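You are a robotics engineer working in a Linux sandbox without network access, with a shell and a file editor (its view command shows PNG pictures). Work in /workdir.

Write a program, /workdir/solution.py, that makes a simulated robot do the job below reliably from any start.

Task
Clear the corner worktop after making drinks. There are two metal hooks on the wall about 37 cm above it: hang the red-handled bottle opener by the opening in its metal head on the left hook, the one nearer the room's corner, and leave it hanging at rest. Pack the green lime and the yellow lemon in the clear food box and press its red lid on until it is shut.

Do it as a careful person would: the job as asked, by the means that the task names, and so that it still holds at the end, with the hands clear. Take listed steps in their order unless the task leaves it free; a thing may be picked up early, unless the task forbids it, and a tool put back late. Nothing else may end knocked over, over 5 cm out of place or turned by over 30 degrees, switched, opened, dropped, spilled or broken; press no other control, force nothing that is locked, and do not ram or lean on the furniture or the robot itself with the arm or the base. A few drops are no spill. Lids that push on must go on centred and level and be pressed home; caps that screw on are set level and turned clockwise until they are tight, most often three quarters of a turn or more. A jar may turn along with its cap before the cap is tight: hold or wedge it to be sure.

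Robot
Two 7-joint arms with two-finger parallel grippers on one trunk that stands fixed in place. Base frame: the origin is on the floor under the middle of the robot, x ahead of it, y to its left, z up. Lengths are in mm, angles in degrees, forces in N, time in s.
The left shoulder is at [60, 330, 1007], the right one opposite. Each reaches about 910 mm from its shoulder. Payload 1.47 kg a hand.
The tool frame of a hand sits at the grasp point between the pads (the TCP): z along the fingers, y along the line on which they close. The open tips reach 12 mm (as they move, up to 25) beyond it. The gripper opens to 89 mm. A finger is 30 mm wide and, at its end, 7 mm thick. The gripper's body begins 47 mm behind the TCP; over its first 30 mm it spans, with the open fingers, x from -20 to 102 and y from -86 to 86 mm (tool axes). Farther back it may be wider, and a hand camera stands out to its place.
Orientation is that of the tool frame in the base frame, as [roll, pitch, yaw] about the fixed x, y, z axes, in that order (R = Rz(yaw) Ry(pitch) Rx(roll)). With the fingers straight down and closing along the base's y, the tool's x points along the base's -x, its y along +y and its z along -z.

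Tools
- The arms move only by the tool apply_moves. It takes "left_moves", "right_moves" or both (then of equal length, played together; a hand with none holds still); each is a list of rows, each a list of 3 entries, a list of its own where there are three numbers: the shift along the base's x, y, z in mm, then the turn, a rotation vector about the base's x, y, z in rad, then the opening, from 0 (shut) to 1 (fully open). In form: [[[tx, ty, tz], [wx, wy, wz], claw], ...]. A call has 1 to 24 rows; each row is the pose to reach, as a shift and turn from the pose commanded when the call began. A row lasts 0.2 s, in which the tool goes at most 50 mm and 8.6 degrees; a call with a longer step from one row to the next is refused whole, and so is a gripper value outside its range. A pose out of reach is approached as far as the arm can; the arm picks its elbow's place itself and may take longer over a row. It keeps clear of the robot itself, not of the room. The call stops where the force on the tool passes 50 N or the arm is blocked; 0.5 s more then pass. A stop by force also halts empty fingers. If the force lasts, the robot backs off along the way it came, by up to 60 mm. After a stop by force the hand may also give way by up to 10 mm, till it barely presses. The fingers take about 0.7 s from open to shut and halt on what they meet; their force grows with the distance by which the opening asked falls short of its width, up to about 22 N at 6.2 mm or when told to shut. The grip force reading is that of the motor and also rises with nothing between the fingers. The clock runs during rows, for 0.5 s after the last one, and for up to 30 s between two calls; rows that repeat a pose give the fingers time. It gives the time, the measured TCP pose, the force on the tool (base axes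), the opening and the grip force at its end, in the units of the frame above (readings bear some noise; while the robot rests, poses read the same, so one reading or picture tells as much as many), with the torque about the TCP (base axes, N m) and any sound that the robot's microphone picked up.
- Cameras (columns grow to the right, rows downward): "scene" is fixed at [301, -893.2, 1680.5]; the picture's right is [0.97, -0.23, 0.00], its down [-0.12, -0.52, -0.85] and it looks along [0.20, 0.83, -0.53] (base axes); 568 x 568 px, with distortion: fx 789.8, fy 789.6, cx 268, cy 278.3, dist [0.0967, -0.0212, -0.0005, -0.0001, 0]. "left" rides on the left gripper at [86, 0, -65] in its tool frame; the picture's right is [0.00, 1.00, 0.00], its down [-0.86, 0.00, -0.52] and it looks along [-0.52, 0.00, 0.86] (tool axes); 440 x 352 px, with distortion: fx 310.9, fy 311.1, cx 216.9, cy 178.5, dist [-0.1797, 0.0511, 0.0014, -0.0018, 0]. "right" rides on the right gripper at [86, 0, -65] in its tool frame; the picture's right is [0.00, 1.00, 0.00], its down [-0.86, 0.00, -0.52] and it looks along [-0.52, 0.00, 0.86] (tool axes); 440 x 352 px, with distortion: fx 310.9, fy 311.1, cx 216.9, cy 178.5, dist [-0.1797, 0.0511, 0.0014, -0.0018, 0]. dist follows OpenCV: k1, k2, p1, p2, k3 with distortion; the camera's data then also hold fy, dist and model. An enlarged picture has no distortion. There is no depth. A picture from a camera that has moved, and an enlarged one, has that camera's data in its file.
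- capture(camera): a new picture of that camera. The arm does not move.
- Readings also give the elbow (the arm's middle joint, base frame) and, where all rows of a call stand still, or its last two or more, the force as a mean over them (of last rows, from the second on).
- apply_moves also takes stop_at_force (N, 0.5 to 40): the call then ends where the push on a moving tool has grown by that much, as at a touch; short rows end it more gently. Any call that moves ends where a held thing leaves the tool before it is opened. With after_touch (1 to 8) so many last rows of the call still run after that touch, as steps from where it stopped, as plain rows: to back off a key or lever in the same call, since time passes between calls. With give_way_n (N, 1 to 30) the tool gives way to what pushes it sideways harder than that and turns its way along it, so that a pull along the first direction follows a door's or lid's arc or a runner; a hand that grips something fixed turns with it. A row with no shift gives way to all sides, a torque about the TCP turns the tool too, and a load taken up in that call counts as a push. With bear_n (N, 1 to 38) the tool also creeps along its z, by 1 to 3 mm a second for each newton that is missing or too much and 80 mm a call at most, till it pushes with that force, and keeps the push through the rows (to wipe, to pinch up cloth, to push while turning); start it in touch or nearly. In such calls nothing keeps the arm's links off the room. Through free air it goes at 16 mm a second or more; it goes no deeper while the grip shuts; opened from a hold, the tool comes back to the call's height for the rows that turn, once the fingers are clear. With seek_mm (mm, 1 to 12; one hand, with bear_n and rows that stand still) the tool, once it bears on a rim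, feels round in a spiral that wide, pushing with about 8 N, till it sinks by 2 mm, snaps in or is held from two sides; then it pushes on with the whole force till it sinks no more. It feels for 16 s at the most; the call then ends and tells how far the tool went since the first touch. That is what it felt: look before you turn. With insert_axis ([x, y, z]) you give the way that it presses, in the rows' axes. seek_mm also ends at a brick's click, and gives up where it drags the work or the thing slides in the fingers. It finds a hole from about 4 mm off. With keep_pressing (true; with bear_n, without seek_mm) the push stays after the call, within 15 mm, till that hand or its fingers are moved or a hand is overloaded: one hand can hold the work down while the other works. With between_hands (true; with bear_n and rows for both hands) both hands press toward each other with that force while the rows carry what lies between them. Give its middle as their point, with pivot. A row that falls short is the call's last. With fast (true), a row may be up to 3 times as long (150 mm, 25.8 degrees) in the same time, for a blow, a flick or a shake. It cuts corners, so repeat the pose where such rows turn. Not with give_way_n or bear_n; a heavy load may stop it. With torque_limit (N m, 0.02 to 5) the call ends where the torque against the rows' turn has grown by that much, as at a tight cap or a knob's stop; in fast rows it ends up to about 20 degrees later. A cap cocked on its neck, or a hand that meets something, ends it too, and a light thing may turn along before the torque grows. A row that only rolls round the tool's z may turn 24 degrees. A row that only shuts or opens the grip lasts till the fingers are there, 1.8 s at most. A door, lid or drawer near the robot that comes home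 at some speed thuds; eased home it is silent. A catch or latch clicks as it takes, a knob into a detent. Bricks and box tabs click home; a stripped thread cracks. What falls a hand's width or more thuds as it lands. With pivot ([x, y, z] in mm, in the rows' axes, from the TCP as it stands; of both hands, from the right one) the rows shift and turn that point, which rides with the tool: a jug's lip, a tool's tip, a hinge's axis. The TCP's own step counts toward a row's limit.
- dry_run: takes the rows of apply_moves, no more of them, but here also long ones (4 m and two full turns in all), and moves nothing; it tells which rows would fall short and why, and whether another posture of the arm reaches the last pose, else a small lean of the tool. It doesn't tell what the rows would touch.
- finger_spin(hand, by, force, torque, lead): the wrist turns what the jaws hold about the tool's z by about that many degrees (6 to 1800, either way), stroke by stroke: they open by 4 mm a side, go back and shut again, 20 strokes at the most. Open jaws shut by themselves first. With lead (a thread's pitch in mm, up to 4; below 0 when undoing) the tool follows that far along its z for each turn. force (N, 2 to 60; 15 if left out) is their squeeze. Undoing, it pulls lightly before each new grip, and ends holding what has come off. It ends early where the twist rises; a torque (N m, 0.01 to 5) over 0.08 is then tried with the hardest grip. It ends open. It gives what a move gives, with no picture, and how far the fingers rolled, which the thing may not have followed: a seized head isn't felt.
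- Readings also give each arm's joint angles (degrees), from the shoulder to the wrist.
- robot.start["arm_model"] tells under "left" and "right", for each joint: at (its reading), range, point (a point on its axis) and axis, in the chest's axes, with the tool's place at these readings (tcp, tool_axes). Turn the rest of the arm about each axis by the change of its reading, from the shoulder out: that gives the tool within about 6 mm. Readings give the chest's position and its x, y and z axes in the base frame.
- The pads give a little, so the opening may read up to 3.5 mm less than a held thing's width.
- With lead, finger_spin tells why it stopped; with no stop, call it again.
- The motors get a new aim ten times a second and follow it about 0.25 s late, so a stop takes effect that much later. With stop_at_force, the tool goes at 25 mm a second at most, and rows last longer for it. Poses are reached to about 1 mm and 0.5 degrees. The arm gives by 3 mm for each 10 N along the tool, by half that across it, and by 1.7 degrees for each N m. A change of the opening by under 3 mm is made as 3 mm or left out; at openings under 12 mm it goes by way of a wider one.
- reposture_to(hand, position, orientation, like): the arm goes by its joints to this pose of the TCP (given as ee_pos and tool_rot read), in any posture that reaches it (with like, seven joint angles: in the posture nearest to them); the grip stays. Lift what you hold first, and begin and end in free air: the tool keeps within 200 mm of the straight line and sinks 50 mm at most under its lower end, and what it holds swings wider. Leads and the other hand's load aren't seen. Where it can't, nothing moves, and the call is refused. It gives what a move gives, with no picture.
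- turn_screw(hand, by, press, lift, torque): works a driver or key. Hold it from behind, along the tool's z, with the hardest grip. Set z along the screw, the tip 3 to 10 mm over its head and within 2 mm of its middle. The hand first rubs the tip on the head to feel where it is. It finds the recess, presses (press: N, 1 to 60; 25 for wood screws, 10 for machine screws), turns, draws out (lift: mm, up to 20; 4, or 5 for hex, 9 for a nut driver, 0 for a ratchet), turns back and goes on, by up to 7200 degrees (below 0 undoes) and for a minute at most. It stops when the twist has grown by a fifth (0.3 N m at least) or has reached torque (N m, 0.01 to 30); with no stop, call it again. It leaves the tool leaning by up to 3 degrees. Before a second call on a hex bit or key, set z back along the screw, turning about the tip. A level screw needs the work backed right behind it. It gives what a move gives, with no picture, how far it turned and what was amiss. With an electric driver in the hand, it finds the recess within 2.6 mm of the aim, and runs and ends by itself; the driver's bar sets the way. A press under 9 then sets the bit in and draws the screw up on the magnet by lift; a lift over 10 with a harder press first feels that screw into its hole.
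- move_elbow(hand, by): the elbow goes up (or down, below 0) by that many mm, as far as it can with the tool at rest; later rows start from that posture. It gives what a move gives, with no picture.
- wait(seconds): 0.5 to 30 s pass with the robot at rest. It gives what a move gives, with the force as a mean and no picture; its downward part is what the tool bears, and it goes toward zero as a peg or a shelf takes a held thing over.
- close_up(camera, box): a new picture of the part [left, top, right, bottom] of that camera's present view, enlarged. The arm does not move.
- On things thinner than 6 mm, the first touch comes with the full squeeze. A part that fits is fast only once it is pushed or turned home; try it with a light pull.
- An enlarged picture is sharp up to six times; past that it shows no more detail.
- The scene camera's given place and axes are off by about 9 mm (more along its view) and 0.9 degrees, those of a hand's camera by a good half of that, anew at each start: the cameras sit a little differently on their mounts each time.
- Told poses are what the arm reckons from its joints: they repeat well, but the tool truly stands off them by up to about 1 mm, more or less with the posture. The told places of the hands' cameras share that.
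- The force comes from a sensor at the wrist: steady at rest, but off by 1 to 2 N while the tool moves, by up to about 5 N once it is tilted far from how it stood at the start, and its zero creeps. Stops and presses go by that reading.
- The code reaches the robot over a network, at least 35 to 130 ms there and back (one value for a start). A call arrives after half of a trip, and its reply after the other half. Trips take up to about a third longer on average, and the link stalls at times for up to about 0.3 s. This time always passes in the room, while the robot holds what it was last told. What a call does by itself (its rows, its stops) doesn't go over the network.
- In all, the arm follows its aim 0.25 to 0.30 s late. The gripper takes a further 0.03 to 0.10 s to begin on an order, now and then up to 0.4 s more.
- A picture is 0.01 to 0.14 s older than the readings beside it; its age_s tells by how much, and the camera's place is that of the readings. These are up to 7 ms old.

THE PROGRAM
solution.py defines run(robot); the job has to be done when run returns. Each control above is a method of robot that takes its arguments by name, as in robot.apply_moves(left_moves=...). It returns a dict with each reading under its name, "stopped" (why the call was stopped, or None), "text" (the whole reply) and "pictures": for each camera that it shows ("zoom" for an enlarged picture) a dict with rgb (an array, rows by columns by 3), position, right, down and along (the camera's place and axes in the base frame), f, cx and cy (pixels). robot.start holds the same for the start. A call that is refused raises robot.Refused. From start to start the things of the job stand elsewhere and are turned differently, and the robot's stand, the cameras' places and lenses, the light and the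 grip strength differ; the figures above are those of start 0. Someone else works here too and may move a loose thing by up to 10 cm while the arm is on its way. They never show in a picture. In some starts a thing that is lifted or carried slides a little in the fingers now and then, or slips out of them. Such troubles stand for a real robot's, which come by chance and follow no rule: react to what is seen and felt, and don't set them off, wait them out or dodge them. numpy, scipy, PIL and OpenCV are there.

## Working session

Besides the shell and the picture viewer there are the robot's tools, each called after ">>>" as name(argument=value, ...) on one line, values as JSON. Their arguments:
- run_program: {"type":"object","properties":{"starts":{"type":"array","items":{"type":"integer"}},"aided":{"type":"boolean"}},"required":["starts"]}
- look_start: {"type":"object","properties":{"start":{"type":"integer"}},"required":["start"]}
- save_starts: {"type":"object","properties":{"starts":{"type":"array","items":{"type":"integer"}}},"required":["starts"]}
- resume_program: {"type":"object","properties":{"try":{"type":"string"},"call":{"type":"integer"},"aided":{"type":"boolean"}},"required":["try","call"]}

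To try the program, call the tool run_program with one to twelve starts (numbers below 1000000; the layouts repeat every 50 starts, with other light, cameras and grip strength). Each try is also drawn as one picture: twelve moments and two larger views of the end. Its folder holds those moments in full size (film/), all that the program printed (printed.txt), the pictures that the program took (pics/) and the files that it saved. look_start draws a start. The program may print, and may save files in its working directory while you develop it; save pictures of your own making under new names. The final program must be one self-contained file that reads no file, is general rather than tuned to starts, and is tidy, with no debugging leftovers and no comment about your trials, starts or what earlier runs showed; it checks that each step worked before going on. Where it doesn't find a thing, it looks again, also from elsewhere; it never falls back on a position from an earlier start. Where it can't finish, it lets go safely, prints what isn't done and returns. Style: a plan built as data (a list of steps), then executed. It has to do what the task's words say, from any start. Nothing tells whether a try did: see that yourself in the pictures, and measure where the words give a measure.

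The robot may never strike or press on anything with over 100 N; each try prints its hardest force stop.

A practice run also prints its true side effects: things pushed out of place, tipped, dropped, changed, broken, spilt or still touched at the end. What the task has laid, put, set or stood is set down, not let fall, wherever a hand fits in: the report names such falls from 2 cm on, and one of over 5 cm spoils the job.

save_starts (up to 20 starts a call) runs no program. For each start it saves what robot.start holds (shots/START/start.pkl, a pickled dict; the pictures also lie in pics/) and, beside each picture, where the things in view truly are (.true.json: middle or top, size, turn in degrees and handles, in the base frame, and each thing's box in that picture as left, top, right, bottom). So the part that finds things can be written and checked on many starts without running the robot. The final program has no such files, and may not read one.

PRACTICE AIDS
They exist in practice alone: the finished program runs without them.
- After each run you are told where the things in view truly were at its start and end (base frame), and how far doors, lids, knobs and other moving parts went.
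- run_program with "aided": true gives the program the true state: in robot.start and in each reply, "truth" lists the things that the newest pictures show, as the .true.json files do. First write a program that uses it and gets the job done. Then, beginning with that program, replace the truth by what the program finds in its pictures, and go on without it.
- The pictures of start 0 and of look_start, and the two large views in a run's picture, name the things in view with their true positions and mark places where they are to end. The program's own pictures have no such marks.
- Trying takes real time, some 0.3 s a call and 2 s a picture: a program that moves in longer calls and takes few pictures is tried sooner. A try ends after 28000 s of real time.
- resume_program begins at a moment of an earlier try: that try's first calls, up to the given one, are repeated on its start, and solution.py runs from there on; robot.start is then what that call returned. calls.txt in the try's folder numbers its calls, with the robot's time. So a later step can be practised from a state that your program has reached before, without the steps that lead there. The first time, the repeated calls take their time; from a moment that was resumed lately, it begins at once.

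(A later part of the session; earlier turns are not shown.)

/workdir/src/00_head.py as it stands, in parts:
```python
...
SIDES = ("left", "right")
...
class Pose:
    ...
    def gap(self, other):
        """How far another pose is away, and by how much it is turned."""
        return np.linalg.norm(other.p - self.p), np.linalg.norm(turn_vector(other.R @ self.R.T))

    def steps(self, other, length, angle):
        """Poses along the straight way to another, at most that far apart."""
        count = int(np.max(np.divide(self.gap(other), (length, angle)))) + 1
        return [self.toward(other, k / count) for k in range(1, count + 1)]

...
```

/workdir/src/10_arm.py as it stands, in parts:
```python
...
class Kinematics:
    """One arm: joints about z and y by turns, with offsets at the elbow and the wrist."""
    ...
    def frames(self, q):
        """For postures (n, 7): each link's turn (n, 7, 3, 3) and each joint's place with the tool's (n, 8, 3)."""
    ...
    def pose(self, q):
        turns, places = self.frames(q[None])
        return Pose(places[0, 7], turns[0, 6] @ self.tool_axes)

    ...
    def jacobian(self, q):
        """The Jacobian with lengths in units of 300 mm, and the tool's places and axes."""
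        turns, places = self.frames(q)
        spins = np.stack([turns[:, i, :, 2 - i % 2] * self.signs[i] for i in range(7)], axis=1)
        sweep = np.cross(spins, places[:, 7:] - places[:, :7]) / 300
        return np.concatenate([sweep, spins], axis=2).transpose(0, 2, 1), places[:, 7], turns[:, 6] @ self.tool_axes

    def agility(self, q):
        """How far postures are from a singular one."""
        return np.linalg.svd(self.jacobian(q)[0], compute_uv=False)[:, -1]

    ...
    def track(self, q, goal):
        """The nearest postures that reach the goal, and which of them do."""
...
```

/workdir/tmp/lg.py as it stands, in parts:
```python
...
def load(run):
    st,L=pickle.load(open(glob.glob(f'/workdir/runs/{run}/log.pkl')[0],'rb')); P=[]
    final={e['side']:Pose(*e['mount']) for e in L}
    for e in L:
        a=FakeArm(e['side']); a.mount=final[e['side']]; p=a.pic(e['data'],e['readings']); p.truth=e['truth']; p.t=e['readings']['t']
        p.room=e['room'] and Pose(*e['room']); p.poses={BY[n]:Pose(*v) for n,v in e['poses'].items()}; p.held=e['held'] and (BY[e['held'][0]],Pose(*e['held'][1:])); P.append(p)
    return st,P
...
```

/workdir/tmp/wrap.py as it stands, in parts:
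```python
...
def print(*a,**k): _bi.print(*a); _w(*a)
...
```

```bash
cd /workdir && cat src/70_handle*
```

```text
# ---------------------------------------------------------------- picking up and setting down

LIFT = 85.0
OVERSHOOT = 6.0         # how far a move that feels for a touch aims beyond it
LONGEST_PULL = 90.0
HANDY_PLACE = np.array([480.0, 50, WORKTOP_HEIGHT])
# Where on each thing the finger tips bear to draw it nearer.
DRAG_POINT = {BOX: (0, 0, -26), LID: (0, 0, 4), OPENER: (-15, 0, 10), LIME: (0, 0, 23), LEMON: (0, 0, 28)}


@dataclass
class Hold:
    """A way to grip a thing."""
    cost: float
    tool: Pose              # in the thing's frame
    width: float            # how far the fingers must open to get round it
    twist: Pose             # how the shutting fingers turn it

    @property
    def in_hand(self):
        return self.tool.inverse() @ self.twist


def leaning_holds(thing, point, depth, rolls, pitches, skews):
    """Holds with the finger tips up to depth beyond a point of the thing, but clear of the worktop."""
    point = np.array(point, float)
    for roll, pitch, skew in product(*({*angles, *np.negative(angles)} for angles in (rolls, pitches, skews))):
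        slant = np.radians(skew) * (thing is OPENER)
        width = (thing.width + 31 * abs(np.sin(slant))) / np.cos(slant)
        fingers = np.vstack([hand_balls(width + more) for more in (0, 10)])
        for yaw in (skew, skew + 180):
            R = Rotation.from_euler("ZXY", [yaw, roll, pitch], degrees=True).as_matrix() @ FINGERS_DOWN
            tool = Pose(point, R).backed(tip_reach(thing.width) - depth)
            balls = moved(tool, fingers)
            short = max((balls[:, 3] - balls[:, 2]).max() + 1.3 - thing.half[2], 0) / -R[2, 2]
            if short <= max(depth - 3, 0):
                cost = 0.05 * abs(roll) + 0.06 * abs(pitch) + (skew != 0) + 0.03 * abs(skew)
                yield Hold(cost, tool.backed(short), width, level(point, slant) @ Pose(-point))


@cache
def holds(thing):
    if thing is OPENER:
        return list(leaning_holds(thing, (-15, 0, 0), 9.5, (0, 10, 20), (0, 15, 30, 45), (0, 20, 40)))
    if thing is LID:
        rim = [hold for x, y in product((-12, 12), (-42.5, 42.5))
               for hold in leaning_holds(thing, (x, y, 5), 0, (0,), (0, 12), (0,))]
        return [hold for hold in rim if hold.in_hand.p[0] < 0]
    return list(leaning_holds(thing, (0, 0, 0), 8, (0, 15, 30), (0, 12, 30, 45), (0, 30, 60) if thing is LIME else (0,)))


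def approach(tool):
    """The poses on the way to a grip, and the one to which the thing is lifted."""
    return [tool.backed(50).shifted(65 * Z), tool.backed(50), tool, tool.shifted(LIFT * Z)]


@dataclass
class Grasp:
    arm: Arm
    hold: Hold
    opening: float


def crowding(cell, tool, opening, ignore, more_balls=NO_LOAD):
    """What it costs that the hand comes near to walls and loose things on its way to this pose."""
    balls = [moved(tool.backed(distance), hand_balls(opening)) for distance in (0, 15, 30, 50)]
    walls, loose = cell.clearances(np.vstack(balls + [more_balls]), ignore)
    return 0.1 * (max(7 - walls, 0) ** 2 + max(5 - loose, 0) ** 2) if walls > 3 and loose > -6 else np.inf


def hold_crowding(cell, thing, hold, opening):
    pose = cell.poses[thing]
    swept = moved(pose.shifted(3 * Z) @ hold.twist, thing.balls) if hold.twist.yaw else NO_LOAD
    return crowding(cell, pose @ hold.tool, opening, [thing], swept)


def choose_grasp(cell, thing, onward):
    """The best grasp from which the thing can go one of the ways that onward gives for its pose in the hand."""
    options = []
    for hold in holds(thing):
        crowd, spare = min((hold_crowding(cell, thing, hold, hold.width + spare) + (22 - spare) / 8, spare)
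                           for spare in (22, 15, 10))
        options.append((hold.cost + crowd, hold, hold.width + spare))
    least, best = np.inf, None
    for cost, hold, opening in sorted(options, key=lambda option: option[0]):
        ways = None
        for arm in cell.arms.values():
            if cost + 2 * GOOD_POSTURE >= least:
                return best
            reach, posture = Space(arm, opening, NO_LOAD).best_posture(approach(cell.poses[thing] @ hold.tool), arm.q)
            if cost + reach < least:
                ways = onward(hold.in_hand) if ways is None else ways
                loaded = Space(arm, thing.width, moved(hold.in_hand, thing.balls))
                more, poses, _ = loaded.best_way(ways, posture, least - cost - reach)
                if poses:
                    least, best = cost + reach + more, Grasp(arm, hold, opening)
    return best


def stays(cell, arm, thing, within):
    """Look at a thing and what lies near it. Tells whether it is still within that many mm of where it was."""
    picture, before = cell.look(arm), cell.poses[thing]
    cell.survey(picture, thing)
    if not cell.spot(picture, thing):
        cell.lose(thing, before)
        return False
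    distance, angle = cell.poses[thing].gap(before)
    return distance < within and angle < 0.5


def take(cell, thing, grasp):
    """Grip and lift a thing. Tells whether that was done; it is not if the thing has been moved."""
    arm, hold = grasp.arm, grasp.hold
    crowd = hold_crowding(cell, thing, hold, grasp.opening)
    arm.grip(grasp.opening)
    way_out = arm.move([(0, approach(cell.poses[thing] @ hold.tool))])[:1]
    try:
        for within in (15, 8):
            if not stays(cell, arm, thing, within) or hold_crowding(cell, thing, hold, grasp.opening) > crowd + 2:
                return False
            above, near, tool, _ = approach(cell.poses[thing] @ hold.tool)
            way_out = [near, above]
            if arm.feel(near, 5, 10) > 2.5:
                raise Setback(f"something is in the way above the {thing.name}")
        overshoot = 0 if thing is not LID else OVERSHOOT if lies_flat(LID, cell.poses[LID]) else 1.5
        if arm.feel(tool.backed(-overshoot), 1.5 if thing is LID else 4) > overshoot + 4:
            raise Setback(f"the fingers do not get round the {thing.name}")
        arm.grip(0)
        if not 0.75 < arm.width / thing.width < 1.3:
            arm.grip(grasp.opening)
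            cell.lose(thing, cell.poses[thing])
            raise Setback(f"the fingers did not catch the {thing.name}")
        arm.held, arm.in_hand = thing, arm.pose.inverse() @ cell.poses.pop(thing) @ hold.twist
        way_out = [arm.pose.shifted(LIFT * Z)]
    finally:
        arm.retreat(way_out)
    cell.look(arm)
    return True


def let_go(cell, arm, spare):
    """Open the hand by that much. Tells whether there was room for that."""
    cell.poses[arm.held], arm.held = arm.pose @ arm.in_hand, None
    arm.grip(min(arm.width + spare, FULL_OPENING))
    return arm.width > arm.aim - 2


def back_away(arm):
    arm.retreat(approach(arm.pose)[1::-1])


def setting_ways(cell, thing, in_hand):
    """Ways to set a thing down on a free place of the worktop that is easy to reach."""
    ways = []
    for x, y in product(range(-420, -150, 45), range(-640, -130, 45)):
        place = cell.room.outer([x, y, thing.half[2]])
        free = cell.clearances(np.append(place, thing.half[0])[None], [thing])[1]
        if free > 25:
            cost = np.linalg.norm(place - HANDY_PLACE) / 100 + max(60 - free, 0) / 20
            tools = [level(place, yaw) @ in_hand.inverse() for yaw in np.arange(8) * np.pi / 4]
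            ways += [(cost, [tool.shifted(LIFT * Z), tool]) for tool in tools]
    return sorted(ways, key=lambda way: way[0])[:96]


def set_down(cell, arm):
    """Lower the load onto a free place, or where there is no way to one, straight down, and let go on touch."""
    thing = arm.held
    try:
        arm.move(setting_ways(cell, thing, arm.in_hand))
    except Setback:
        if not arm.held:
            raise
    height = (arm.pose @ arm.in_hand).p[2] - WORKTOP_HEIGHT - thing.half[2]
    arm.feel(arm.pose.shifted(-(height + 2 * OVERSHOOT) * Z), 2)
    let_go(cell, arm, 16)
    back_away(arm)
    cell.poses[thing] = cell.laid(thing, cell.poses[thing])


def handiest_arm(cell, ways):
    """The arm that is best placed to go one of the ways with shut, empty fingers."""
    return min(cell.arms.values(), key=lambda arm: Space(arm, 0, NO_LOAD).best_way(ways, arm.q)[0] + arm.resting)


def handy_pull(cell, thing):
    """A shift that draws a thing toward the robot, or off what it leans on, and past its neighbours."""
    pose = cell.poses[thing]
    gap = cell.room.outer(np.clip(cell.room.inner(HANDY_PLACE), -400, -200)) - pose.p
    if thing is LID and pose.R[2, 2] < 0.95:
        gap = 90 * pose.R[:, 2]
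    pull = gap * [1, 1, 0] * min(1, LONGEST_PULL / np.linalg.norm(gap[:2]))

    def bumps(swing):
        swept = np.array([moved(pose.shifted(part * about(2, swing) @ pull), thing.balls) for part in (0.5, 1)])
        return abs(swing) + max(15 - cell.clearances(swept, [thing, *FRUIT] if thing is BOX else [thing])[1], 0) / 10

    return about(2, min((0, -0.4, 0.4, -0.8, 0.8), key=bumps)) @ pull


def dragging_ways(cell, thing, pull):
    ways = []
    for lean, swing, roll in product((0.15, 0.45, 0.75), np.arange(8) * np.pi / 4, np.arange(4) * np.pi / 2):
        R = about(2, swing) @ about(1, lean) @ about(2, roll) @ FINGERS_DOWN
        balls = moved(Pose(np.zeros(3), R), hand_balls(0))
        lowest = balls[balls[:, 2] < balls[:, 2].min() + 0.1].mean(axis=0)
        tool = Pose(cell.poses[thing].outer(DRAG_POINT[thing]) - lowest[:3] + lowest[3] * Z, R)
        cost = lean + crowding(cell, tool, 0, FRUIT if thing is BOX else [thing])
        ways.append((cost, approach(tool)[:3] + [tool.shifted(pull)]))
    return ways


def drag(cell, thing, pull):
    """Shift a thing under the tips of the shut fingers. Tells whether that was done; not if it has been moved."""
    ways = dragging_ways(cell, thing, pull)
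    arm = handiest_arm(cell, ways)
    arm.grip(0)
    _, near, start, _ = arm.move(ways)
    pose = cell.poses[thing]
    if not stays(cell, arm, thing, 6):
        return False
    try:
        cell.lose(thing, pose)
        arm.feel(near, 3, 10)
        arm.feel(start.backed(-OVERSHOOT), 2)
        arm.rows([arm.pose] * 2 + arm.pose.steps(arm.pose.shifted(pull), 5, 1), bear_n=5)
        cell.lose(thing, pose.shifted(pull))
    finally:
        back_away(arm)
    return True


def pick_up(cell, thing, onward):
    """Pick a thing up so that it can go its way. If no grasp allows that, move it to a handier place first."""
    for _ in range(6):
        cell.find(thing)
        suited = choose_grasp(cell, thing, onward)
        grasp = suited or choose_grasp(cell, thing, partial(setting_ways, cell, thing))
        if grasp is None:
            drag(cell, thing, handy_pull(cell, thing))
        elif take(cell, thing, grasp):
            if suited:
                return grasp.arm
            set_down(cell, grasp.arm)
    raise Setback(f"the {thing.name} could not be picked up")
```

```bash
cd /workdir && cat src/80_steps*
```

```text
# ---------------------------------------------------------------- getting one's bearings

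def find_corner(cell):
    if cell.room:
        for arm in cell.arms.values():
            arm.glide(Pose(arm.pose.p, turn(0.3 * Z) @ arm.pose.R))
            arm.rest = arm.q
            cell.overviews.append(cell.look(arm))
    found = find_room(cell.overviews)
    cell.room = found.pose
    if found.support < 0.15:
        raise Setback("the corner of the worktop is not to be made out")


def ready_arm(side, cell):
    """Measure where the arm's camera sits, look the corner over with it and choose a place for the arm to rest."""
    arm, room = cell.arms[side], cell.room
    arm.grip(FULL_OPENING)
    y = {"left": -200, "right": -420}[side] + cell.rng.uniform(-60, 60)
    arm.move(views([room.outer([0, y, 240])], [room.R @ [1, s, -0.2] for s in (0, 0.4)], [280]))
    found = measure_mount(cell.look(arm))
    arm.mount = found.pose if found.support > SURE else CAMERA_MOUNT
    if found.support <= SURE:
        raise Setback(f"the {side} fingers are not to be made out")
    arm.move(views([room.outer([-200, -200, 0])], [room.R @ [x, y, -1] for x, y in ((0.5, 0.5), (0.6, 0))], [480]))
    cell.overviews.append(cell.look(arm))
    pictures = [picture for picture in cell.overviews if picture.arm.mount is not CAMERA_MOUNT]
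    cell.room = fit_room(pictures, room, 25).pose
    outward = 1 if side == "left" else -1
    arm.move([(0, [Pose(np.array([x, outward * y, 1300.0]), axes(-Z, -X))]) for x, y in ((250, 350), (200, 280))])
    arm.rest = arm.q


def find_things(cell):
    for thing, picture in product(THINGS, cell.overviews):
        if thing not in cell.poses:
            cell.spot(picture, thing, 0.7)


# ---------------------------------------------------------------- the bottle opener

RING_BAR = 67.0         # where, along the opener, its head bears on the hook
HANGING = Pose(np.array([-20.0, 0, -114]), axes(-X, Z))
# The head's way onto the hook, from the middle of the plate: into the wall, up, and the opener's lean in degrees.
THREADING = [(-150, 15, 80), (-55, 5, 55), (-22, -5, 55), (-22, -40, 55), (-21, -41, 32), (-21, -41, 8), (-20, -52, 8)]


def find_left_hook(cell):
    room = cell.room

    def look_at(target, slants, distance):
        ways = views([target], [room.R @ [1, y, z] for y, z in product(slants, (0, -0.3))], [distance])
        return cell.look_from(lambda arm: ways, target)

    middle = room.outer([0, cell.rng.uniform(-380, -320), 410])
    plates = find_hooks(look_at(middle, (0, -0.3, 0.3), 430), room)
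    if len(plates) < 2:
        raise Setback("the two hooks are not to be seen")
    pictures = [look_at(plates[0].p, slants, 200) for slants in ((-0.5, -0.2), (0.3, 0.6))]
    found = fit(pictures, PLATE.parts, plates[0], ON_WALL, 10, PLATE.roughness)
    if found.merit < SURE:
        raise Setback("the left hook is not to be made out")
    cell.hook = Pose(found.pose.p, room.R)
    cell.room = room @ Pose((room.inner(found.pose.p)[0] - BACK_WALL) * X)


def hanging_ways(cell, in_hand):
    if in_hand.R[0, 0] < 0:
        return []
    ways = []
    for swing in (0, -0.25, 0.25):
        poses = [cell.hook @ level([x, 0, z], swing) @ Pose(np.zeros(3), about(1, np.radians(lean)) @ HANGING.R)
                 @ Pose(-RING_BAR * X) @ in_hand.inverse() for x, z, lean in THREADING]
        if cell.clearances(np.array([moved(pose, hand_balls(45)) for pose in poses]), THINGS)[0] > 5:
            ways.append((4 * abs(swing), poses + approach(poses[-1])[1::-1]))
    return ways


def thread(arm, way):
    """Pass the opener's head over the hook and lower it. Tells whether the hook bears it; if not, backs out."""
    way_out = []
    try:
        for before, pose in zip(way, way[1:-1]):
            way_out.insert(0, before)
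            if arm.feel(pose, 3, 5) > 3:
                return False
        way_out.insert(0, way[-2])
        if arm.feel(way[-1], 1.5, 1) < 2:
            return False
        way_out = []
        return True
    finally:
        arm.retreat(way_out)


def hang_opener(cell):
    arm = pick_up(cell, OPENER, partial(hanging_ways, cell))
    for _ in range(3):
        arm.move(hanging_ways(cell, arm.in_hand))
        cell.look(arm)
        if thread(arm, arm.move(hanging_ways(cell, arm.in_hand))[:len(THREADING)]):
            let_go(cell, arm, 24)
            return back_away(arm)
    raise Setback("the opener does not get onto the hook")


def opener_hangs(cell):
    if OPENER in cell.poses and cell.poses[OPENER].p[2] < WORKTOP_HEIGHT + 2 * CLUTTER_HEIGHT:
        return False
    pose = cell.poses[OPENER] = cell.hook @ HANGING
    ways = views([pose.p], [cell.room.R @ [1, y, -0.3] for y in (0, -0.4, 0.4)], [260])
    picture = cell.look_from(lambda arm: ways, pose.p)
    for count in range(20):
        found = fit([picture], OPENER.parts[:1], pose, (8, 15, 5, 0, 0.05, 0.2), 20, OPENER.roughness)
        if found.merit < SURE or found.pose.gap(cell.poses[OPENER])[0] > 25:
            break
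        if count and found.pose.gap(pose)[0] < 1:
            return True
        pose, picture = found.pose, cell.look(picture.arm)
    cell.lose(OPENER, cell.missing.get(OPENER, pose))
    return False


# ---------------------------------------------------------------- the fruit

RELEASE_GAP = 6.0
# How high over the box's floor each fruit is let go: lower down, the fingers have no room to open.
RELEASE_HEIGHT = {LIME: 3.0, LEMON: 10.0}


def placings(cell, fruit, in_hand, width, height):
    """Tool poses that hold a fruit that high over the box's floor, the best for each turn of the hand: (cost, pose)."""
    box = cell.poses[BOX]
    others = [moved(box.inverse() @ cell.poses[other], other.balls) for other in FRUIT
              if other is not fruit and other in cell.poses and cell.in_box(cell.poses[other].p)]
    fingers = hand_balls(width + RELEASE_GAP)[len(PALM_BALLS):]
    places = np.mgrid[-45:46:1.5, -3:3.1:1.5, :1].reshape(3, -1).T
    middle = (BOX_FLOOR - BOX.half[2] + fruit.half[2]) * Z
    found = []
    for yaw in np.radians([90 * k + a for k in range(4) for a in (0, 10, 37, 41, 45, 49, 53, 80)]):
        R = about(2, yaw) @ FINGERS_DOWN
        tool = Pose(middle + height * Z - R @ in_hand.p, R)
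        balls = np.vstack([moved(level(middle, (tool @ in_hand).yaw), fruit.balls), moved(tool, fingers)])
        points = balls[:, :3] + places[:, None]
        distance = np.minimum.reduce([tub_distance(points)] + [ball_distance(other, points) + 1 for other in others])
        room = (distance - balls[:, 3]).min(axis=1)
        cost = 0.25 * np.maximum(3 - room, 0) ** 2
        if fruit is LIME and not others:
            cost += 0.4 * np.maximum(33 - np.abs(places[:, 0]), 0) + 4 * (abs(np.cos(yaw)) > 0.3)
        else:
            cost += 0.05 * np.maximum(np.abs(places[:, 0]) - 22, 0)
        for end in (-1, 1):
            k = np.where(end * places[:, 0] >= 0, cost - 0.001 * room, np.inf).argmin()
            if room[k] > -2.5:
                found.append((cost[k], box @ tool.shifted(places[k])))
    return found


def packing_ways(cell, fruit, in_hand, width=None, height=None):
    """Ways from a pose with a view of the box, over it and down into it."""
    if fruit is LEMON and abs(in_hand.R[0, 0]) < 0.8:
        return []
    ways = []
    for cost, tool in placings(cell, fruit, in_hand, width or fruit.width - 2.5, height or RELEASE_HEIGHT[fruit]):
        ahead = tool.inner(cell.poses[BOX].p)[0]
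        lookout = tool.shifted((LIFT + 15) * Z + (ahead - 65) * tool.R[:, 0])
        ways.append((cost - ahead / 100, [lookout, tool.shifted((LIFT - 10) * Z), tool]))
    return sorted(ways, key=lambda way: way[0])[:24]


def box_stays(cell, arm, least=SURE):
    """Look at the box and what is in it. Tells whether it is about where it was; if it is not seen, looks again."""
    before = cell.poses[BOX]
    packed = {fruit: before.inverse() @ cell.poses[fruit] for fruit in FRUIT
              if fruit in cell.poses and cell.in_box(cell.poses[fruit].p)}
    picture = cell.look(arm)
    if not cell.spot(picture, BOX, least):
        arm.move([(rise / -100, [arm.pose.shifted(rise * Z)]) for rise in (140, 90, 40)])
        picture = cell.look(arm)
        if not cell.spot(picture, BOX):
            cell.lose(BOX, before)
            raise Setback("the food box is not to be seen")
        before = None
    for fruit, pose in packed.items():
        cell.poses[fruit] = cell.poses[BOX] @ pose
        cell.spot(picture, fruit, 0.7)
    return before is not None and np.all(np.less(cell.poses[BOX].gap(before), (12, 0.12)))


def lower_into_box(cell, arm, height):
    """Lower a fruit into the box and let go. Tells whether that was done; if not, it is held over the box again."""
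    fruit = arm.held
    way = arm.move(packing_ways(cell, fruit, arm.in_hand, arm.width, height))
    for stage, least in ((1, SURE), (2, 0.45)):
        if not box_stays(cell, arm, least):
            return False
        ways = packing_ways(cell, fruit, arm.in_hand, arm.width, height) or [(0, way)]
        way = min(ways, key=lambda other: other[0] + np.dot(other[1][-1].gap(way[-1]), (0.05, 3)))[1]
        arm.move([(0, way[1:])])
    try:
        if arm.feel(way[-1], 2.5) > 7:
            return False
        if not let_go(cell, arm, RELEASE_GAP):
            arm.grip(0)
            arm.held = fruit
            del cell.poses[fruit]
        return not arm.held
    finally:
        arm.retreat([way[1]])


def fetch_box(cell, things):
    """See that the box stands where an arm can bring each of the things to it."""
    def choices(thing):
        onward = partial(covering_ways, cell) if thing is LID else partial(packing_ways, cell, thing)
        return [(hold.in_hand, onward(hold.in_hand)) for hold in holds(thing) if hold.cost == 0]

    def in_reach(thing):
        return any(Space(arm, thing.width, moved(in_hand, thing.balls)).best_way(ways, arm.q)[1]
                   for in_hand, ways in choices(thing) for arm in cell.arms.values())

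    for _ in range(5):
        cell.find(BOX)
        if not any(ways for _, ways in choices(things[0])):
            raise Setback(f"the food box has no room for the {things[0].name}")
        if all(map(in_reach, things)):
            return
        before = cell.poses[BOX]
        if drag(cell, BOX, handy_pull(cell, BOX)):
            cell.box_home = cell.box_home or before
    raise Setback("the food box stays out of reach")


def pack(fruit, cell):
    fetch_box(cell, (fruit, LID))
    arm = pick_up(cell, fruit, partial(packing_ways, cell, fruit))
    if not any(lower_into_box(cell, arm, RELEASE_HEIGHT[fruit] + more) for more in (0, 0, 3, 6, 12)):
        raise Setback(f"the {fruit.name} does not get down into the box")
    cell.poses[fruit] = cell.laid(fruit, cell.poses[fruit])


def is_packed(fruit, cell):
    """Whether the fruit lies in the box, and if it is the first, leaves room for the second."""
    cell.find(BOX)
    picture = cell.look_down(cell.poses[BOX].p, (240, 290))
    cell.survey(picture, fruit)
    for thing in (BOX, fruit):
        if not cell.spot(picture, thing):
            cell.lose(thing, cell.poses.get(thing) or cell.missing[thing])
            cell.find(thing)
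    if not cell.in_box(cell.poses[fruit].p):
        return False
    if LEMON in cell.poses and cell.in_box(cell.poses[LEMON].p):
        return True
    upright = min(holds(LEMON), key=lambda hold: hold.cost)
    return any(cost < 2 for cost, _ in packing_ways(cell, LEMON, upright.in_hand))


# ---------------------------------------------------------------- the lid

SEATED = 31.0           # the lid's middle above the box's, when it lies on but is not yet shut
RECESS = 4.4            # the floor of the lid's recess above its middle
LID_HINGE = np.array([0, -47.0, -3])    # where the lid's held side meets the box's rim
# The lid's way onto the box: how far beyond its place, how high, and how many degrees its free side is raised.
# From a view of the box it comes down beside it and slides in: its tabs and its held side square the box up.
COVERING = [(92, 80, 0), (-58, 45, 8), (-58, 2.5, 8), (3, 2.5, 8), (2.3, 2.5, 0), (2.3, -OVERSHOOT, 0)]


def covering_ways(cell, in_hand):
    in_hand = in_hand @ level(np.zeros(3), np.pi * (in_hand.inverse().p[1] > 0))
    return [(0, [cell.poses[BOX] @ level(SEATED * Z, yaw) @ Pose(LID_HINGE + [0, y, z], turn(np.radians(raised) * X))
                 @ Pose(-LID_HINGE) @ in_hand.inverse() for y, z, raised in COVERING]) for yaw in (0, np.pi)]


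def slide_lid_on(cell, arm):
    """Lay the lid on the box and let go. Tells whether that was done; if not, it is held over the box again."""
    arm.move(covering_ways(cell, arm.in_hand))
    if not box_stays(cell, arm, 0.5):
        return False
    way = min((poses for _, poses in covering_ways(cell, arm.in_hand)), key=lambda poses: poses[0].gap(arm.pose)[1])
    arm.glide(way[1])
    try:
        if any(arm.feel(pose, 5, 4) > 4 for pose in way[2:-1]) or abs(arm.feel(way[-1], 2, 2) - OVERSHOOT) > 3:
            return False
        cell.look(arm)
        if (arm.pose @ arm.in_hand).R[2, 2] < np.cos(0.05):
            return False
        let_go(cell, arm, 12)
        return True
    finally:
        arm.retreat([arm.pose.shifted(LIFT * Z)])


def put_lid_on(cell):
    fetch_box(cell, (LID,))
    arm = pick_up(cell, LID, partial(covering_ways, cell))
    if not any(slide_lid_on(cell, arm) for _ in range(4)):
        raise Setback("the lid does not settle on the box")


def lid_lies_on(cell):
    if BOX in cell.poses:
        seated = cell.poses[BOX] @ Pose(SEATED * Z)
        picture = cell.look_down(seated.p, (220, 280))
        found = best_fit([picture], LID, either_way(LID, seated), (12, 12, 2, 0.05, 0.05, 0.15), 20)
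        off = seated.inner(found.pose.p)
        if found.merit > SURE and np.all(np.abs(off) < (8, 12, 5)) and found.pose.R[2, 2] > np.cos(0.06):
            cell.poses[LID], cell.poses[BOX] = found.pose, cell.laid(BOX, found.pose)
            return True
    if LID in cell.poses and not lies_flat(LID, cell.poses[LID]):
        cell.lose(LID, cell.poses[LID])
    return False


def press_lid(cell):
    """Press the lid's middle with the shut fingers, harder each time, till it snaps and stays shut."""
    top = cell.poses[BOX].outer((SEATED + RECESS) * Z)
    tools = [Pose(top, about(2, yaw) @ FINGERS_DOWN).backed(tip_reach(0)) for yaw in np.arange(8) * np.pi / 4]
    ways = [(0, [tool.backed(50), tool.backed(-OVERSHOOT)]) for tool in tools]
    arm = handiest_arm(cell, ways)
    arm.grip(0)
    above, deepest = arm.move(ways)
    if not stays(cell, arm, LID, 8):
        raise Setback("the food box has been moved")
    try:
        for forces in ((20, 30, 38), (38,), (38,), (38,)):
            if abs(arm.feel(deepest, 2, 2) - OVERSHOOT) > 4:
                raise Setback("the lid does not lie level on the box")
            for force in forces:
                if not cell.shut:
                    arm.rows([arm.pose] * 12, bear_n=force)
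            arm.glide(deepest.backed(25), 3)
            arm.call("wait", seconds=2)
            if cell.shut:
                return
        raise Setback("the lid does not stay shut")
    finally:
        arm.retreat([above.backed(30)])


def put_box_back(cell):
    """If the box had to be drawn nearer, slide it back by its lid."""
    while cell.box_home and cell.box_home.gap(cell.poses[BOX])[0] > 25:
        before = cell.poses[BOX]
        pull = (cell.box_home.p - before.p) * [1, 1, 0]
        pull *= min(1, LONGEST_PULL / np.linalg.norm(pull))
        if drag(cell, LID, pull):
            cell.poses[BOX] = before.shifted(pull)
        if not lid_lies_on(cell) or cell.poses[BOX].gap(before)[0] < 10:
            raise Setback("the food box does not slide")


def withdraw_hands(cell):
    for arm in sorted(cell.arms.values(), key=lambda arm: arm.resting):
        arm.withdraw()


# ---------------------------------------------------------------- the plan

@dataclass
class Step:
    name: str
    act: Callable
    check: Callable = None      # a look at the result, where the act does not check it itself
    needs: str = None           # the step that must have worked before
    may_undo: bool = False      # whether a failure calls that earlier step into doubt


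PLAN = [
    Step("find the corner", find_corner),
    Step("ready the right arm", partial(ready_arm, "right"), needs="find the corner"),
    Step("ready the left arm", partial(ready_arm, "left"), needs="ready the right arm"),
    Step("look the worktop over", find_things, needs="ready the left arm"),
    Step("find the left hook", find_left_hook, needs="look the worktop over"),
    Step("hang the bottle opener", hang_opener, opener_hangs, "find the left hook"),
    Step("pack the lime", partial(pack, LIME), partial(is_packed, LIME), "look the worktop over"),
    Step("pack the lemon", partial(pack, LEMON), partial(is_packed, LEMON), "pack the lime", True),
    Step("put the lid on", put_lid_on, lid_lies_on, "pack the lemon"),
    Step("press the lid shut", press_lid, needs="put the lid on", may_undo=True),
    Step("put the food box back", put_box_back, needs="press the lid shut"),
    Step("withdraw the hands", withdraw_hands, needs="find the corner"),
]
ATTEMPTS = 6


def attempt(cell, action):
    """Do something; if it goes wrong, say so and set down what a hand holds. Tells whether it worked."""
    try:
        return action(cell) is not False
    except (Setback, cell.robot.Refused) as setback:
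        print(f"Setback: {setback}.")
    for arm in cell.arms.values():
        if arm.held:
            try:
                set_down(cell, arm)
            except (Setback, cell.robot.Refused) as setback:
                print(f"Setback: {setback}.")
    return False


def carry_out(cell, step):
    earlier = next((other for other in PLAN if other.name == step.needs), None)
    for _ in range(ATTEMPTS):
        worked = attempt(cell, step.act)
        if attempt(cell, step.check) if step.check else worked:
            return True
        if step.may_undo and not attempt(cell, earlier.check) and not carry_out(cell, earlier):
            break
    return False


def run(robot):
    cell, done = Cell(robot), {None}
    for step in PLAN:
        if step.needs in done and carry_out(cell, step):
            done.add(step.name)
        else:
            print(f"Not done: {step.name}.")
```

```bash
cd /workdir && cat tmp/wrap.py tmp/build.sh tmp/d tmp/ed.py tmp/lg.py; echo ------; cut -c1-200 tmp/off.py
```

```text
# ================================================================ development wrapper
import pickle as _pk, time as _tm, traceback as _tb
np.set_printoptions(precision=1,suppress=True,linewidth=170)
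_LOG=[]; _TRUE={}; _T0=_tm.time(); _STATES=[]; _TRACE=[]; _N=[0]
import re as _re, builtins as _bi
_F=open('dev.txt','w')
def _w(*a): _F.write(_re.sub(r'(?<=\S) +',' ',' '.join(map(str,a))).replace('[ ','[')+'\n'); _F.flush()
def print(*a,**k): _bi.print(*a); _w(*a)
def _p(c,*a): _w('%6.1f'%c.readings['t'],*a)
_call=Cell.call
def _call2(s,name,**kw):
    _N[0]+=1; was={x:a.q for x,a in s.arms.items()}
    try: rep=_call(s,name,**kw)
    except s.robot.Refused as e: _p(s,'   REFUSED',name,str(e)[:150]); raise
    for x,a in s.arms.items():
        if x+'_moves' in kw or kw.get('hand')==x:
            _TRACE.append((_N[0],name,x,was[x],a.q,kw.get('like'),rep.get('stopped'),s.readings['t'],a.width,'stop_at_force' in kw))
            if s.room:
                cen,r=a.kin.body(a.q[None],hand_balls(a.width)); n=len(a.kin.balls); d=(furniture_distance(s.room.inner(cen[0]))-r)[4:n]
                if d.min()<5 or 'blocked' in (rep.get('stopped') or ''): _p(s,'   near %.0f'%d.min(),x,'ball',d.argmin()+4,np.degrees(a.q).round())
    if name=='capture':
        _TRUE.clear(); _TRUE.update({t['name']:t for t in rep.get('truth') or []})
        a=s.arms[kw['camera']]
        _LOG.append(dict(data=rep['pictures'][a.side],side=a.side,readings={k:v for k,v in s.readings.items() if k not in('pictures','truth','arm_model')},truth=dict(_TRUE),
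            mount=(a.mount.p,a.mount.R),room=s.room and (s.room.p,s.room.R),poses={t.name:(p.p,p.R) for t,p in s.poses.items()},held=a.held and (a.held.name,a.in_hand.p,a.in_hand.R)))
    elif rep.get('heard') or (rep.get('stopped') and 'as much as was asked' not in rep['stopped']): _p(s,'   !',name,rep.get('stopped'),rep.get('heard'))
    if 'bear_n' in kw:
        a=s.arms['left' if 'left_moves' in kw else 'right']; _p(s,'   bear',kw['bear_n'],a.pose.p,a.read('force'))
    return rep
Cell.call=_call2
def _err(th,pose):
    t=_TRUE.get(th.name)
    if not t or 'centre' not in t: return ''
    return 'err %s %.0f°'%(pose.p-t['centre'],np.degrees(wrap(pose.yaw-np.radians(t['yaw']),2*np.pi if th is OPENER else np.pi)))
_fit=fit; _last=[]
def fit(*a,**k):
    f=_fit(*a,**k); _last.append(f); del _last[:-3]; return f
_bf=best_fit
def best_fit(*a,**k):
    f=_bf(*a,**k); _last.append(f); return f
_spot=Cell.spot
def _spot2(s,pic,th,*a):
    old=s.poses.get(th); ok=_spot(s,pic,th,*a); f=_last[-1]
    quiet=a and a[0]>.72 and (not ok or (old and f.pose.gap(old)[0]<4))
    if not quiet and (ok or not a or a[0]<.6): _p(s,'    #%d'%(len(_LOG)-1),th.name,'seen' if ok else 'NOT SEEN','%.2f/%.2f'%(f.support,f.seen),f.pose.p,'moved %.0f'%f.pose.gap(old)[0] if old else '',_err(th,f.pose))
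    return ok
Cell.spot=_spot2
_insp=Cell.inspect
def _insp2(s,th,place):
    _insp(s,th,place); f=_last[-1]; q=s.poses.get(th)
    _p(s,'    #%d'%(len(_LOG)-1),'inspect',th.name,'%.2f'%f.merit,q and (q.p,'tilt %.0f'%np.degrees(np.arccos(min(q.R[2,2],1))),_err(th,q)))
Cell.inspect=_insp2
_look=Cell.look
def _look2(s,arm,*a,**k):
    try: return _look(s,arm,*a,**k)
    finally:
        if arm.held: _p(s,'    #%d'%(len(_LOG)-1),'in hand %.2f'%max(f.support for f in _last[-3:]),arm.in_hand.p,np.degrees(turn_vector(arm.in_hand.R)),'w',arm.width,_err(arm.held,arm.pose@arm.in_hand))
Cell.look=_look2
_cg=choose_grasp
def choose_grasp(c,th,on):
    t=_tm.time(); g=_cg(c,th,on); _p(c,'  grasp',th.name,g and (g.arm.side,(c.poses[th]@g.hold.tool).R[:,2].round(2).tolist(),'k%.0f'%np.degrees(g.hold.twist.yaw),'o%.0f'%g.opening),'%.1fs'%(_tm.time()-t)); return g
_feel=Arm.feel
def _feel2(s,goal,force,*a):
    r=_feel(s,goal,force,*a)
    if r>1.6: _p(s.cell,'   feel left %.1f'%r,s.pose.p-goal.p,s.pose.p,s.read('force'))
    return r
Arm.feel=_feel2
_travel=Arm.travel
def _travel2(s,goal):
    t=s.cell.readings['t']; n=len(s.shunned); r=_travel(s,goal)
    if not r or len(s.shunned)>n or s.held: _p(s.cell,'   travel',s.side,r,'shunned',len(s.shunned)-n,'%.0fs'%(s.cell.readings['t']-t),np.degrees(goal).round())
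    return r
Arm.travel=_travel2
_lg=let_go
def let_go(c,arm,spare):
    th=arm.held; w=arm.width; r=_lg(c,arm,spare)
    _p(c,'   let go',th.name,r,'w %.1f->%.1f'%(w,arm.width),c.poses[th].p,'in box',c.poses[BOX].inner(c.poses[th].p) if BOX in c.poses and th is not OPENER else '',arm.read('force')); return r
_dr=drag
def drag(c,th,pull):
    _p(c,'  DRAG',th.name,pull); return _dr(c,th,pull)
_sd=set_down
def set_down(c,arm):
    _p(c,'  SET DOWN',arm.held.name); return _sd(c,arm)
_mm=measure_mount
def measure_mount(p):
    f=_mm(p); _w('   mount %.2f'%f.support,f.pose.p-CAMERA_MOUNT.p); return f
def _state(c):
    P=lambda p: p and (p.p,p.R)
    return dict(room=P(c.room),hook=P(c.hook),poses={t.name:P(p) for t,p in c.poses.items()},missing={t.name:P(p) for t,p in c.missing.items()},
        arms={s:dict(mount=P(a.mount),rest=a.rest,aim=a.aim) for s,a in c.arms.items()},t=c.readings['t'],n=_N[0])
_co=carry_out
def carry_out(c,step):
    _STATES.append((step.name,_state(c)))
    _p(c,'STEP',step.name,'(real %.0fs, call %d)'%(_tm.time()-_T0,_N[0])); r=_co(c,step)
    if 'corner' in step.name or 'ready' in step.name: _p(c,'   room',c.room.p,'%.2f'%np.degrees(c.room.yaw))
    if 'hook' in step.name and r: _p(c,'   hook',c.hook.p,c.room.inner(c.hook.p))
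    return r
_run=run
def run(robot):
    try: _run(robot)
    except Exception: print(_tb.format_exc())
    finally:
        _pk.dump(({k:v for k,v in robot.start.items()},_LOG),open('log.pkl','wb')); _pk.dump(_TRACE,open('trace.pkl','wb')); _pk.dump(_STATES,open('states.pkl','wb')); print('END real %.0fs'%(_tm.time()-_T0))
#!/bin/bash
# build.sh [extra files]: the program, with development wrappers if named
cd /workdir; cat src/*.py "$@" > solution.py; python -c "import ast;ast.parse(open('solution.py').read())"
#!/bin/bash
# d RUN [from-pattern]: compact dev log
f=/workdir/runs/$1/dev.txt
awk -v p="${2:-STEP hang}" '$0~p{on=1} on' $f | grep -v "^ *\[\|bear 20\|bear 30" | cut -c1-${W:-150}
def sub(f,a,b,n=1):
    import glob
    f=glob.glob('/workdir/src/%s*'%f)[0] if f[0].isdigit() else '/workdir/'+f
    s=open(f).read(); assert a in s,(f,a); open(f,'w').write(s.replace(a,b,n))
def between(f,a,b,new):
    import glob
    f=glob.glob('/workdir/src/%s*'%f)[0] if f[0].isdigit() else '/workdir/'+f
    s=open(f).read(); i=s.index(a); j=s.index(b,i) if b else len(s); open(f,'w').write(s[:i]+new+s[j:])
import pickle,time,glob,sys,types
exec(''.join(open(f).read() for f in sorted(glob.glob('/workdir/src/*.py'))))
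sys.path.insert(0,'/workdir/tmp'); import geo; from mont import mont
np.set_printoptions(precision=1,suppress=True,linewidth=170)
_s=open('/workdir/tmp/vz.py').read(); exec(_s[_s.index('def trueroom'):_s.index('MOUNTS=')]); exec(_s[_s.index('def rect('):])
BY={t.name:t for t in THINGS}
def load(run):
    st,L=pickle.load(open(glob.glob(f'/workdir/runs/{run}/log.pkl')[0],'rb')); P=[]
    final={e['side']:Pose(*e['mount']) for e in L}
    for e in L:
        a=FakeArm(e['side']); a.mount=final[e['side']]; p=a.pic(e['data'],e['readings']); p.truth=e['truth']; p.t=e['readings']['t']
        p.room=e['room'] and Pose(*e['room']); p.poses={BY[n]:Pose(*v) for n,v in e['poses'].items()}; p.held=e['held'] and (BY[e['held'][0]],Pose(*e['held'][1:])); P.append(p)
    return st,P
def tp(p,th):
    t=p.truth.get(th.name); return t and level(t['centre'],np.radians(t['yaw']))
def show(run,ids,cols=3,sc=1,g=0.7,overlay=True):
    st,P=load(run); ims=[]
    for i in ids:
        p=P[i]; items=[(t.parts,q) for t,q in p.poses.items()]+([(p.held[0].parts,p.tool@p.held[1])] if p.held else [])
        im=draw(p,items if overlay else [],sc,g); cv2.putText(im,'#%d %s t=%.0f'%(i,p.arm.side,p.t),(3,12),0,0.45,(0,255,255)); ims.append(im)
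    mont(ims,cols,'/workdir/tmp/m1.png',1)
if __name__=='__main__': show(sys.argv[1],eval('['+sys.argv[2]+']'),*(eval(a) for a in sys.argv[3:]))
------
"""Offline planning over all layouts."""
from lg import *
class Rob:
    class Refused(Exception): pass
    def __init__(s,st): s.start=st
def mk(s):
    st=geo.load(s); c=Cell(Rob(st)); c.room=trueroom(s); T=geo.truth(s)
    for th in THINGS:
        if th.name in T: c.poses[th]=c.laid(th,level(T[th.name]['centre'],np.radians(T[th.name]['yaw'])))
    c.poses.setdefault(LID,c.laid(LID,c.room@Pose(np.array([-368,-582,13.]))))
    c.hook=c.room@Pose(np.array([-5.5,-294,422.]))
    for side,a in c.arms.items():
        _,_,q=Space(a,88,NO_LOAD).best_way([(0,[Pose(np.array([x,(1 if side=='left' else -1)*y,1300.]),axes(-Z,-X))]) for x,y in ((250,350),(200,280))],a.q)
        a.rest=q; c.readings[side+'_joint angles']=np.degrees(q)
    return c
def desc(c,th,g):
    if not g: return 'NONE'
    R=(c.poses[th]@g.hold.tool).R; return '%s r%.0f t%.0f k%.0f o%.0f'%(g.arm.side[0],np.degrees(np.arcsin(abs(R[2,1]))),np.degrees(np.arccos(-R[2,2])),abs(np.degrees(g.hold.twist.yaw)),g.opening-g.ho
COST=[0]
import inspect
_src=open('/workdir/src/70_handle.py').read(); _src=_src[_src.index('def choose_grasp'):_src.index('def stays')].replace('least, best = cost + reach + more, Grasp(arm, hold, opening)','least, best = c
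exec(_src)
def plan(s):
    c=mk(s); out=['%2d box %s'%(s,c.poses[BOX].p[:2].astype(int))]; t=time.time()
    for th,on in ((OPENER,partial(hanging_ways,c)),(LIME,partial(packing_ways,c,LIME)),(LEMON,partial(packing_ways,c,LEMON)),(LID,partial(covering_ways,c))):
        if th not in c.poses: out.append('%s ?'%th.name); continue
        g=choose_grasp(c,th,on); d=desc(c,th,g)
        if not g: d='STAGE '+desc(c,th,choose_grasp(c,th,partial(setting_ways,c,th)))
        out.append(d+(' c%.1f'%COST[0] if th is OPENER else ''))
        if th is OPENER: c.poses[th]=c.hook@HANGING
        if th is LIME:
            w=g and Space(g.arm,46,moved(g.hold.in_hand,th.balls)).best_way(on(g.hold.in_hand),g.arm.q)[1]
            c.poses[th]=c.laid(th,w[-1]@g.hold.in_hand) if w else c.poses[BOX]@level([32,0,-3],np.pi/2)
        if th is LEMON: c.poses.pop(th)
    return ' | '.join(out)+' %.0fs'%(time.time()-t)
if __name__=='__main__':
    from multiprocessing import Pool
    for l in Pool(2).imap(plan,eval(sys.argv[1])): print(l,flush=True)
```

```bash
cd /workdir && ls runs | tail -20; ls runs/033_start5; ls tmp | tr '\n' ' '
```

```text
024_start18
024_start24
025_start0
026_start0
026_start1
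026_start13
026_start7
027_start0
028_start7
029_start7
030_start1
030_start13
030_start5
030_start7
031_start13
032_start5
033_start13
033_start39
033_start5
033_start7
calls.txt
dev.txt
film
film.png
log.pkl
pics
printed.txt
solution.py
states.pkl
trace.pkl
a1.py a10.py a2.py a3.py a4.py a5.py a6.py a7.py a8.py a9.py base.py build.sh c1.py c2.py c3.py c4.py c5.py c6.py c7.py c8.py d d1.py dev.py e1.py e2.py e3.py e4.py e5.py e6.py ed.py ev.py exp.py fing.pkl fing2.pkl geo.py kin.py lg.py lib.py m1.png m2.png mk.sh model.py mont.py mounts.pkl mounts3.pkl o1.txt o2.txt off.py ov.py plot.py sh.py t.py t1.py t10.py t2.py t3.py t4.py t5.py t6.py t7.py t8.py t9.py v1.py v2.py vz.py wrap.py x1.py 
```

```bash
cd /workdir/tmp && cat > tr1.py <<'EOF'
from lg import *
import glob
rows=[]
for run in ['033_start5','033_start7','033_start13','033_start39']:
    st,L=pickle.load(open(f'/workdir/runs/{run}/log.pkl','rb'))
    T=pickle.load(open(f'/workdir/runs/{run}/trace.pkl','rb'))
    K={s:Kinematics(st,s) for s in SIDES}
    for n,name,side,q0,q1,like,stopped,t,w,fs in T:
        if name!='apply_moves': continue
        k=K[side]; a,b=k.pose(q0),k.pose(q1)
        q=q0[None]
        for p in a.steps(b,10,0.05): q,_=k.track(q,p)
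        d=q1-q[0]
        J=k.jacobian(q1[None])[0][0]; nv=np.linalg.svd(J)[2][-1]
        e=(k.frames(q1[None])[1]-k.frames(q)[1])[0,3]
        rows.append((run,n,side,a.gap(b)[0],np.degrees(a.gap(b)[1]),np.degrees(q0),np.degrees(d),np.linalg.norm(e),t,nv*np.sign(nv@d),k.agility(q1[None])[0]))
print(len(rows), np.percentile([r[7] for r in rows],[50,75,90,95,99,100]))
for r in sorted(rows,key=lambda r:-r[7])[:40]:
    print(r[0][4:],r[1],r[2][0],'%.0fmm %.0f°'%(r[3],r[4]),r[5].round().astype(int),r[6].round().astype(int),'elbow %.0f'%r[7],'ag %.2f'%r[10])
EOF
python tr1.py
```

```text
535 [ 0.2  0.6  1.3  2.8  6.  32.8]
start7 39 l 138mm 24° [   9  -39    3   89    2  130 -167] [11  0 -4  0 -6  0  6] elbow 33 ag 0.41
start5 484 r 7mm 1° [ 26  64   5  24   0 100  29] [ 0  3  0 -6  0  3  0] elbow 16 ag 0.02
start7 14 r 133mm 35° [ 30   1  17 120  70  -2 -68] [ 4  0 -3  0 -2 -1  1] elbow 8 ag 0.35
start5 341 l 84mm 0° [-98 -21 112 129  28  46  -3] [ 0  2  0  0 -2  0  1] elbow 8 ag 0.10
start39 13 r 150mm 11° [  27  -17  -23   98    2   88 -158] [ 3  0 -1  0 -1  0  1] elbow 7 ag 0.41
start13 190 l 126mm 17° [ -16   -4   50  122   10   58 -136] [-3  1  3  0 -2  0  1] elbow 6 ag 0.26
start13 156 l 120mm 26° [ -48   -2   43  118   24   67 -149] [-3  1  3  0 -2  0  1] elbow 6 ag 0.29
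start5 245 l 126mm 25° [ 52  16 -15  84 -41  70  89] [-3  0  4  0 -2  1  1] elbow 6 ag 0.30
start13 259 l 66mm 0° [   4    6   48  114   -8   60 -117] [-3  1  4  0 -1  0  1] elbow 5 ag 0.30
start13 223 l 58mm 31° [ -10    5   48  117   16   61 -126] [-4  1  4  0 -1  0  1] elbow 5 ag 0.26
start7 267 r 158mm 7° [   0   30   56   90  -26   74 -124] [-2  1  2  0 -1  0  1] elbow 5 ag 0.17
start13 274 l 157mm 9° [ -19   -7   26  124    2   63 -146] [-2  1  3  0 -1  0  1] elbow 5 ag 0.32
start5 164 l 71mm 0° [ 61  22 -11 103 -36  69 109] [ 2  0 -3  0  1 -1 -1] elbow 5 ag 0.38
start5 219 l 128mm 9° [ 58   8 -14 110 -49  58 105] [ 4  0 -4  0  1 -1 -1] elbow 5 ag 0.40
start5 144 l 22mm 15° [ 42  18 -19  66 -20  66  26] [-3  0  5  0 -2  1  1] elbow 5 ag 0.23
start7 127 l 111mm 25° [ 23  32 -11  34  -5  91  -2] [ 2  0 -3  0  2  0 -1] elbow 4 ag 0.26
start5 487 r 3mm 0° [ 26  66   4  18   0 103  29] [ 0 -1  0  2  0 -1  0] elbow 4 ag 0.00
start7 219 r 127mm 23° [  27   57  -16   43    9   71 -159] [ 2  0 -2  0  1  0 -1] elbow 4 ag 0.29
start13 178 l 70mm 0° [-24   7  35 115  -4  59 -85] [-3  0  3  0 -1  0  1] elbow 4 ag 0.35
start7 57 l 3mm 31° [ 37  40 -32  90  14 -46   8] [ 1  1 -2  0  0  0  2] elbow 4 ag 0.31
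start13 209 l 143mm 17° [ -33   -1   29  116   23   69 -148] [-4  0  4  0  1  0 -1] elbow 4 ag 0.36
start5 309 l 66mm 0° [ 40  45 -28  60  27  84 149] [ 1  0 -2  0  1  0 -1] elbow 4 ag 0.24
start7 227 r 73mm 0° [ 62  13 -23 107   6  61 -95] [ 2  0 -2  0  1  0 -1] elbow 3 ag 0.38
start7 233 r 14mm 40° [ 64  -5 -20 134  -6  28  -8] [ 4  0 -4  0 -1  0  1] elbow 3 ag 0.26
start13 41 l 102mm 16° [  40  -36   -9  100   -9  114 -136] [-1  0  0  0  0  0 -1] elbow 3 ag 0.42
start13 129 l 65mm 4° [ -48  -31   31  146    5   56 -115] [ 1  0 -1  0 -1  0  1] elbow 3 ag 0.36
start13 146 l 71mm 0° [-51  -1  65 124   0  56 -46] [-1  1  1  0 -1  0  1] elbow 3 ag 0.23
start5 35 l 62mm 33° [  50   22  -38   92  -40   25 -150] [ 2  0 -2  0  1  0 -1] elbow 3 ag 0.28
start39 5 r 141mm 16° [  42  -10  -30  105  -48   71 -140] [ 2  0 -2  0  1  0  0] elbow 3 ag 0.31
start39 14 r 149mm 10° [  31  -32  -15   98   -5  108 -155] [1 0 0 0 0 0 1] elbow 3 ag 0.41
start13 243 l 135mm 17° [ -18   -8   28  117   26   75 -149] [-3  0  3  0  0  0  0] elbow 3 ag 0.36
start5 368 l 20mm 33° [ 61  31 -32  83  10  69  82] [ 1  0 -1  0  1  0  0] elbow 2 ag 0.25
start7 170 l 149mm 0° [ 47  26 -28  92  13  66 111] [ 1  0 -1  0  1  0  0] elbow 2 ag 0.30
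start5 4 r 142mm 18° [  55    7  -26   91  -18   52 -144] [ 1  0 -1  0  1  0 -1] elbow 2 ag 0.26
start5 365 l 75mm 1° [ 47  34 -18  92  12  56  13] [ 1  0 -1  0  1  0  0] elbow 2 ag 0.30
start5 485 r 1mm 0° [ 26  65   5  20   0 102  29] [0 0 0 1 0 0 0] elbow 2 ag 0.00
start7 139 l 106mm 4° [ 46  47 -47  90  13 -38  19] [ 1  0 -1  0  0  0  1] elbow 2 ag 0.34
start5 335 l 65mm 16° [-71 -16  81 121  18  63  14] [0 0 0 0 1 0 0] elbow 2 ag 0.16
start5 339 l 50mm 1° [-88 -15 101 127  19  52   3] [0 0 0 0 1 0 0] elbow 2 ag 0.26
start7 131 l 37mm 24° [ 33  35 -30  85  -8  -7  19] [ 0  0  1  0  0  0 -1] elbow 2 ag 0.26
```

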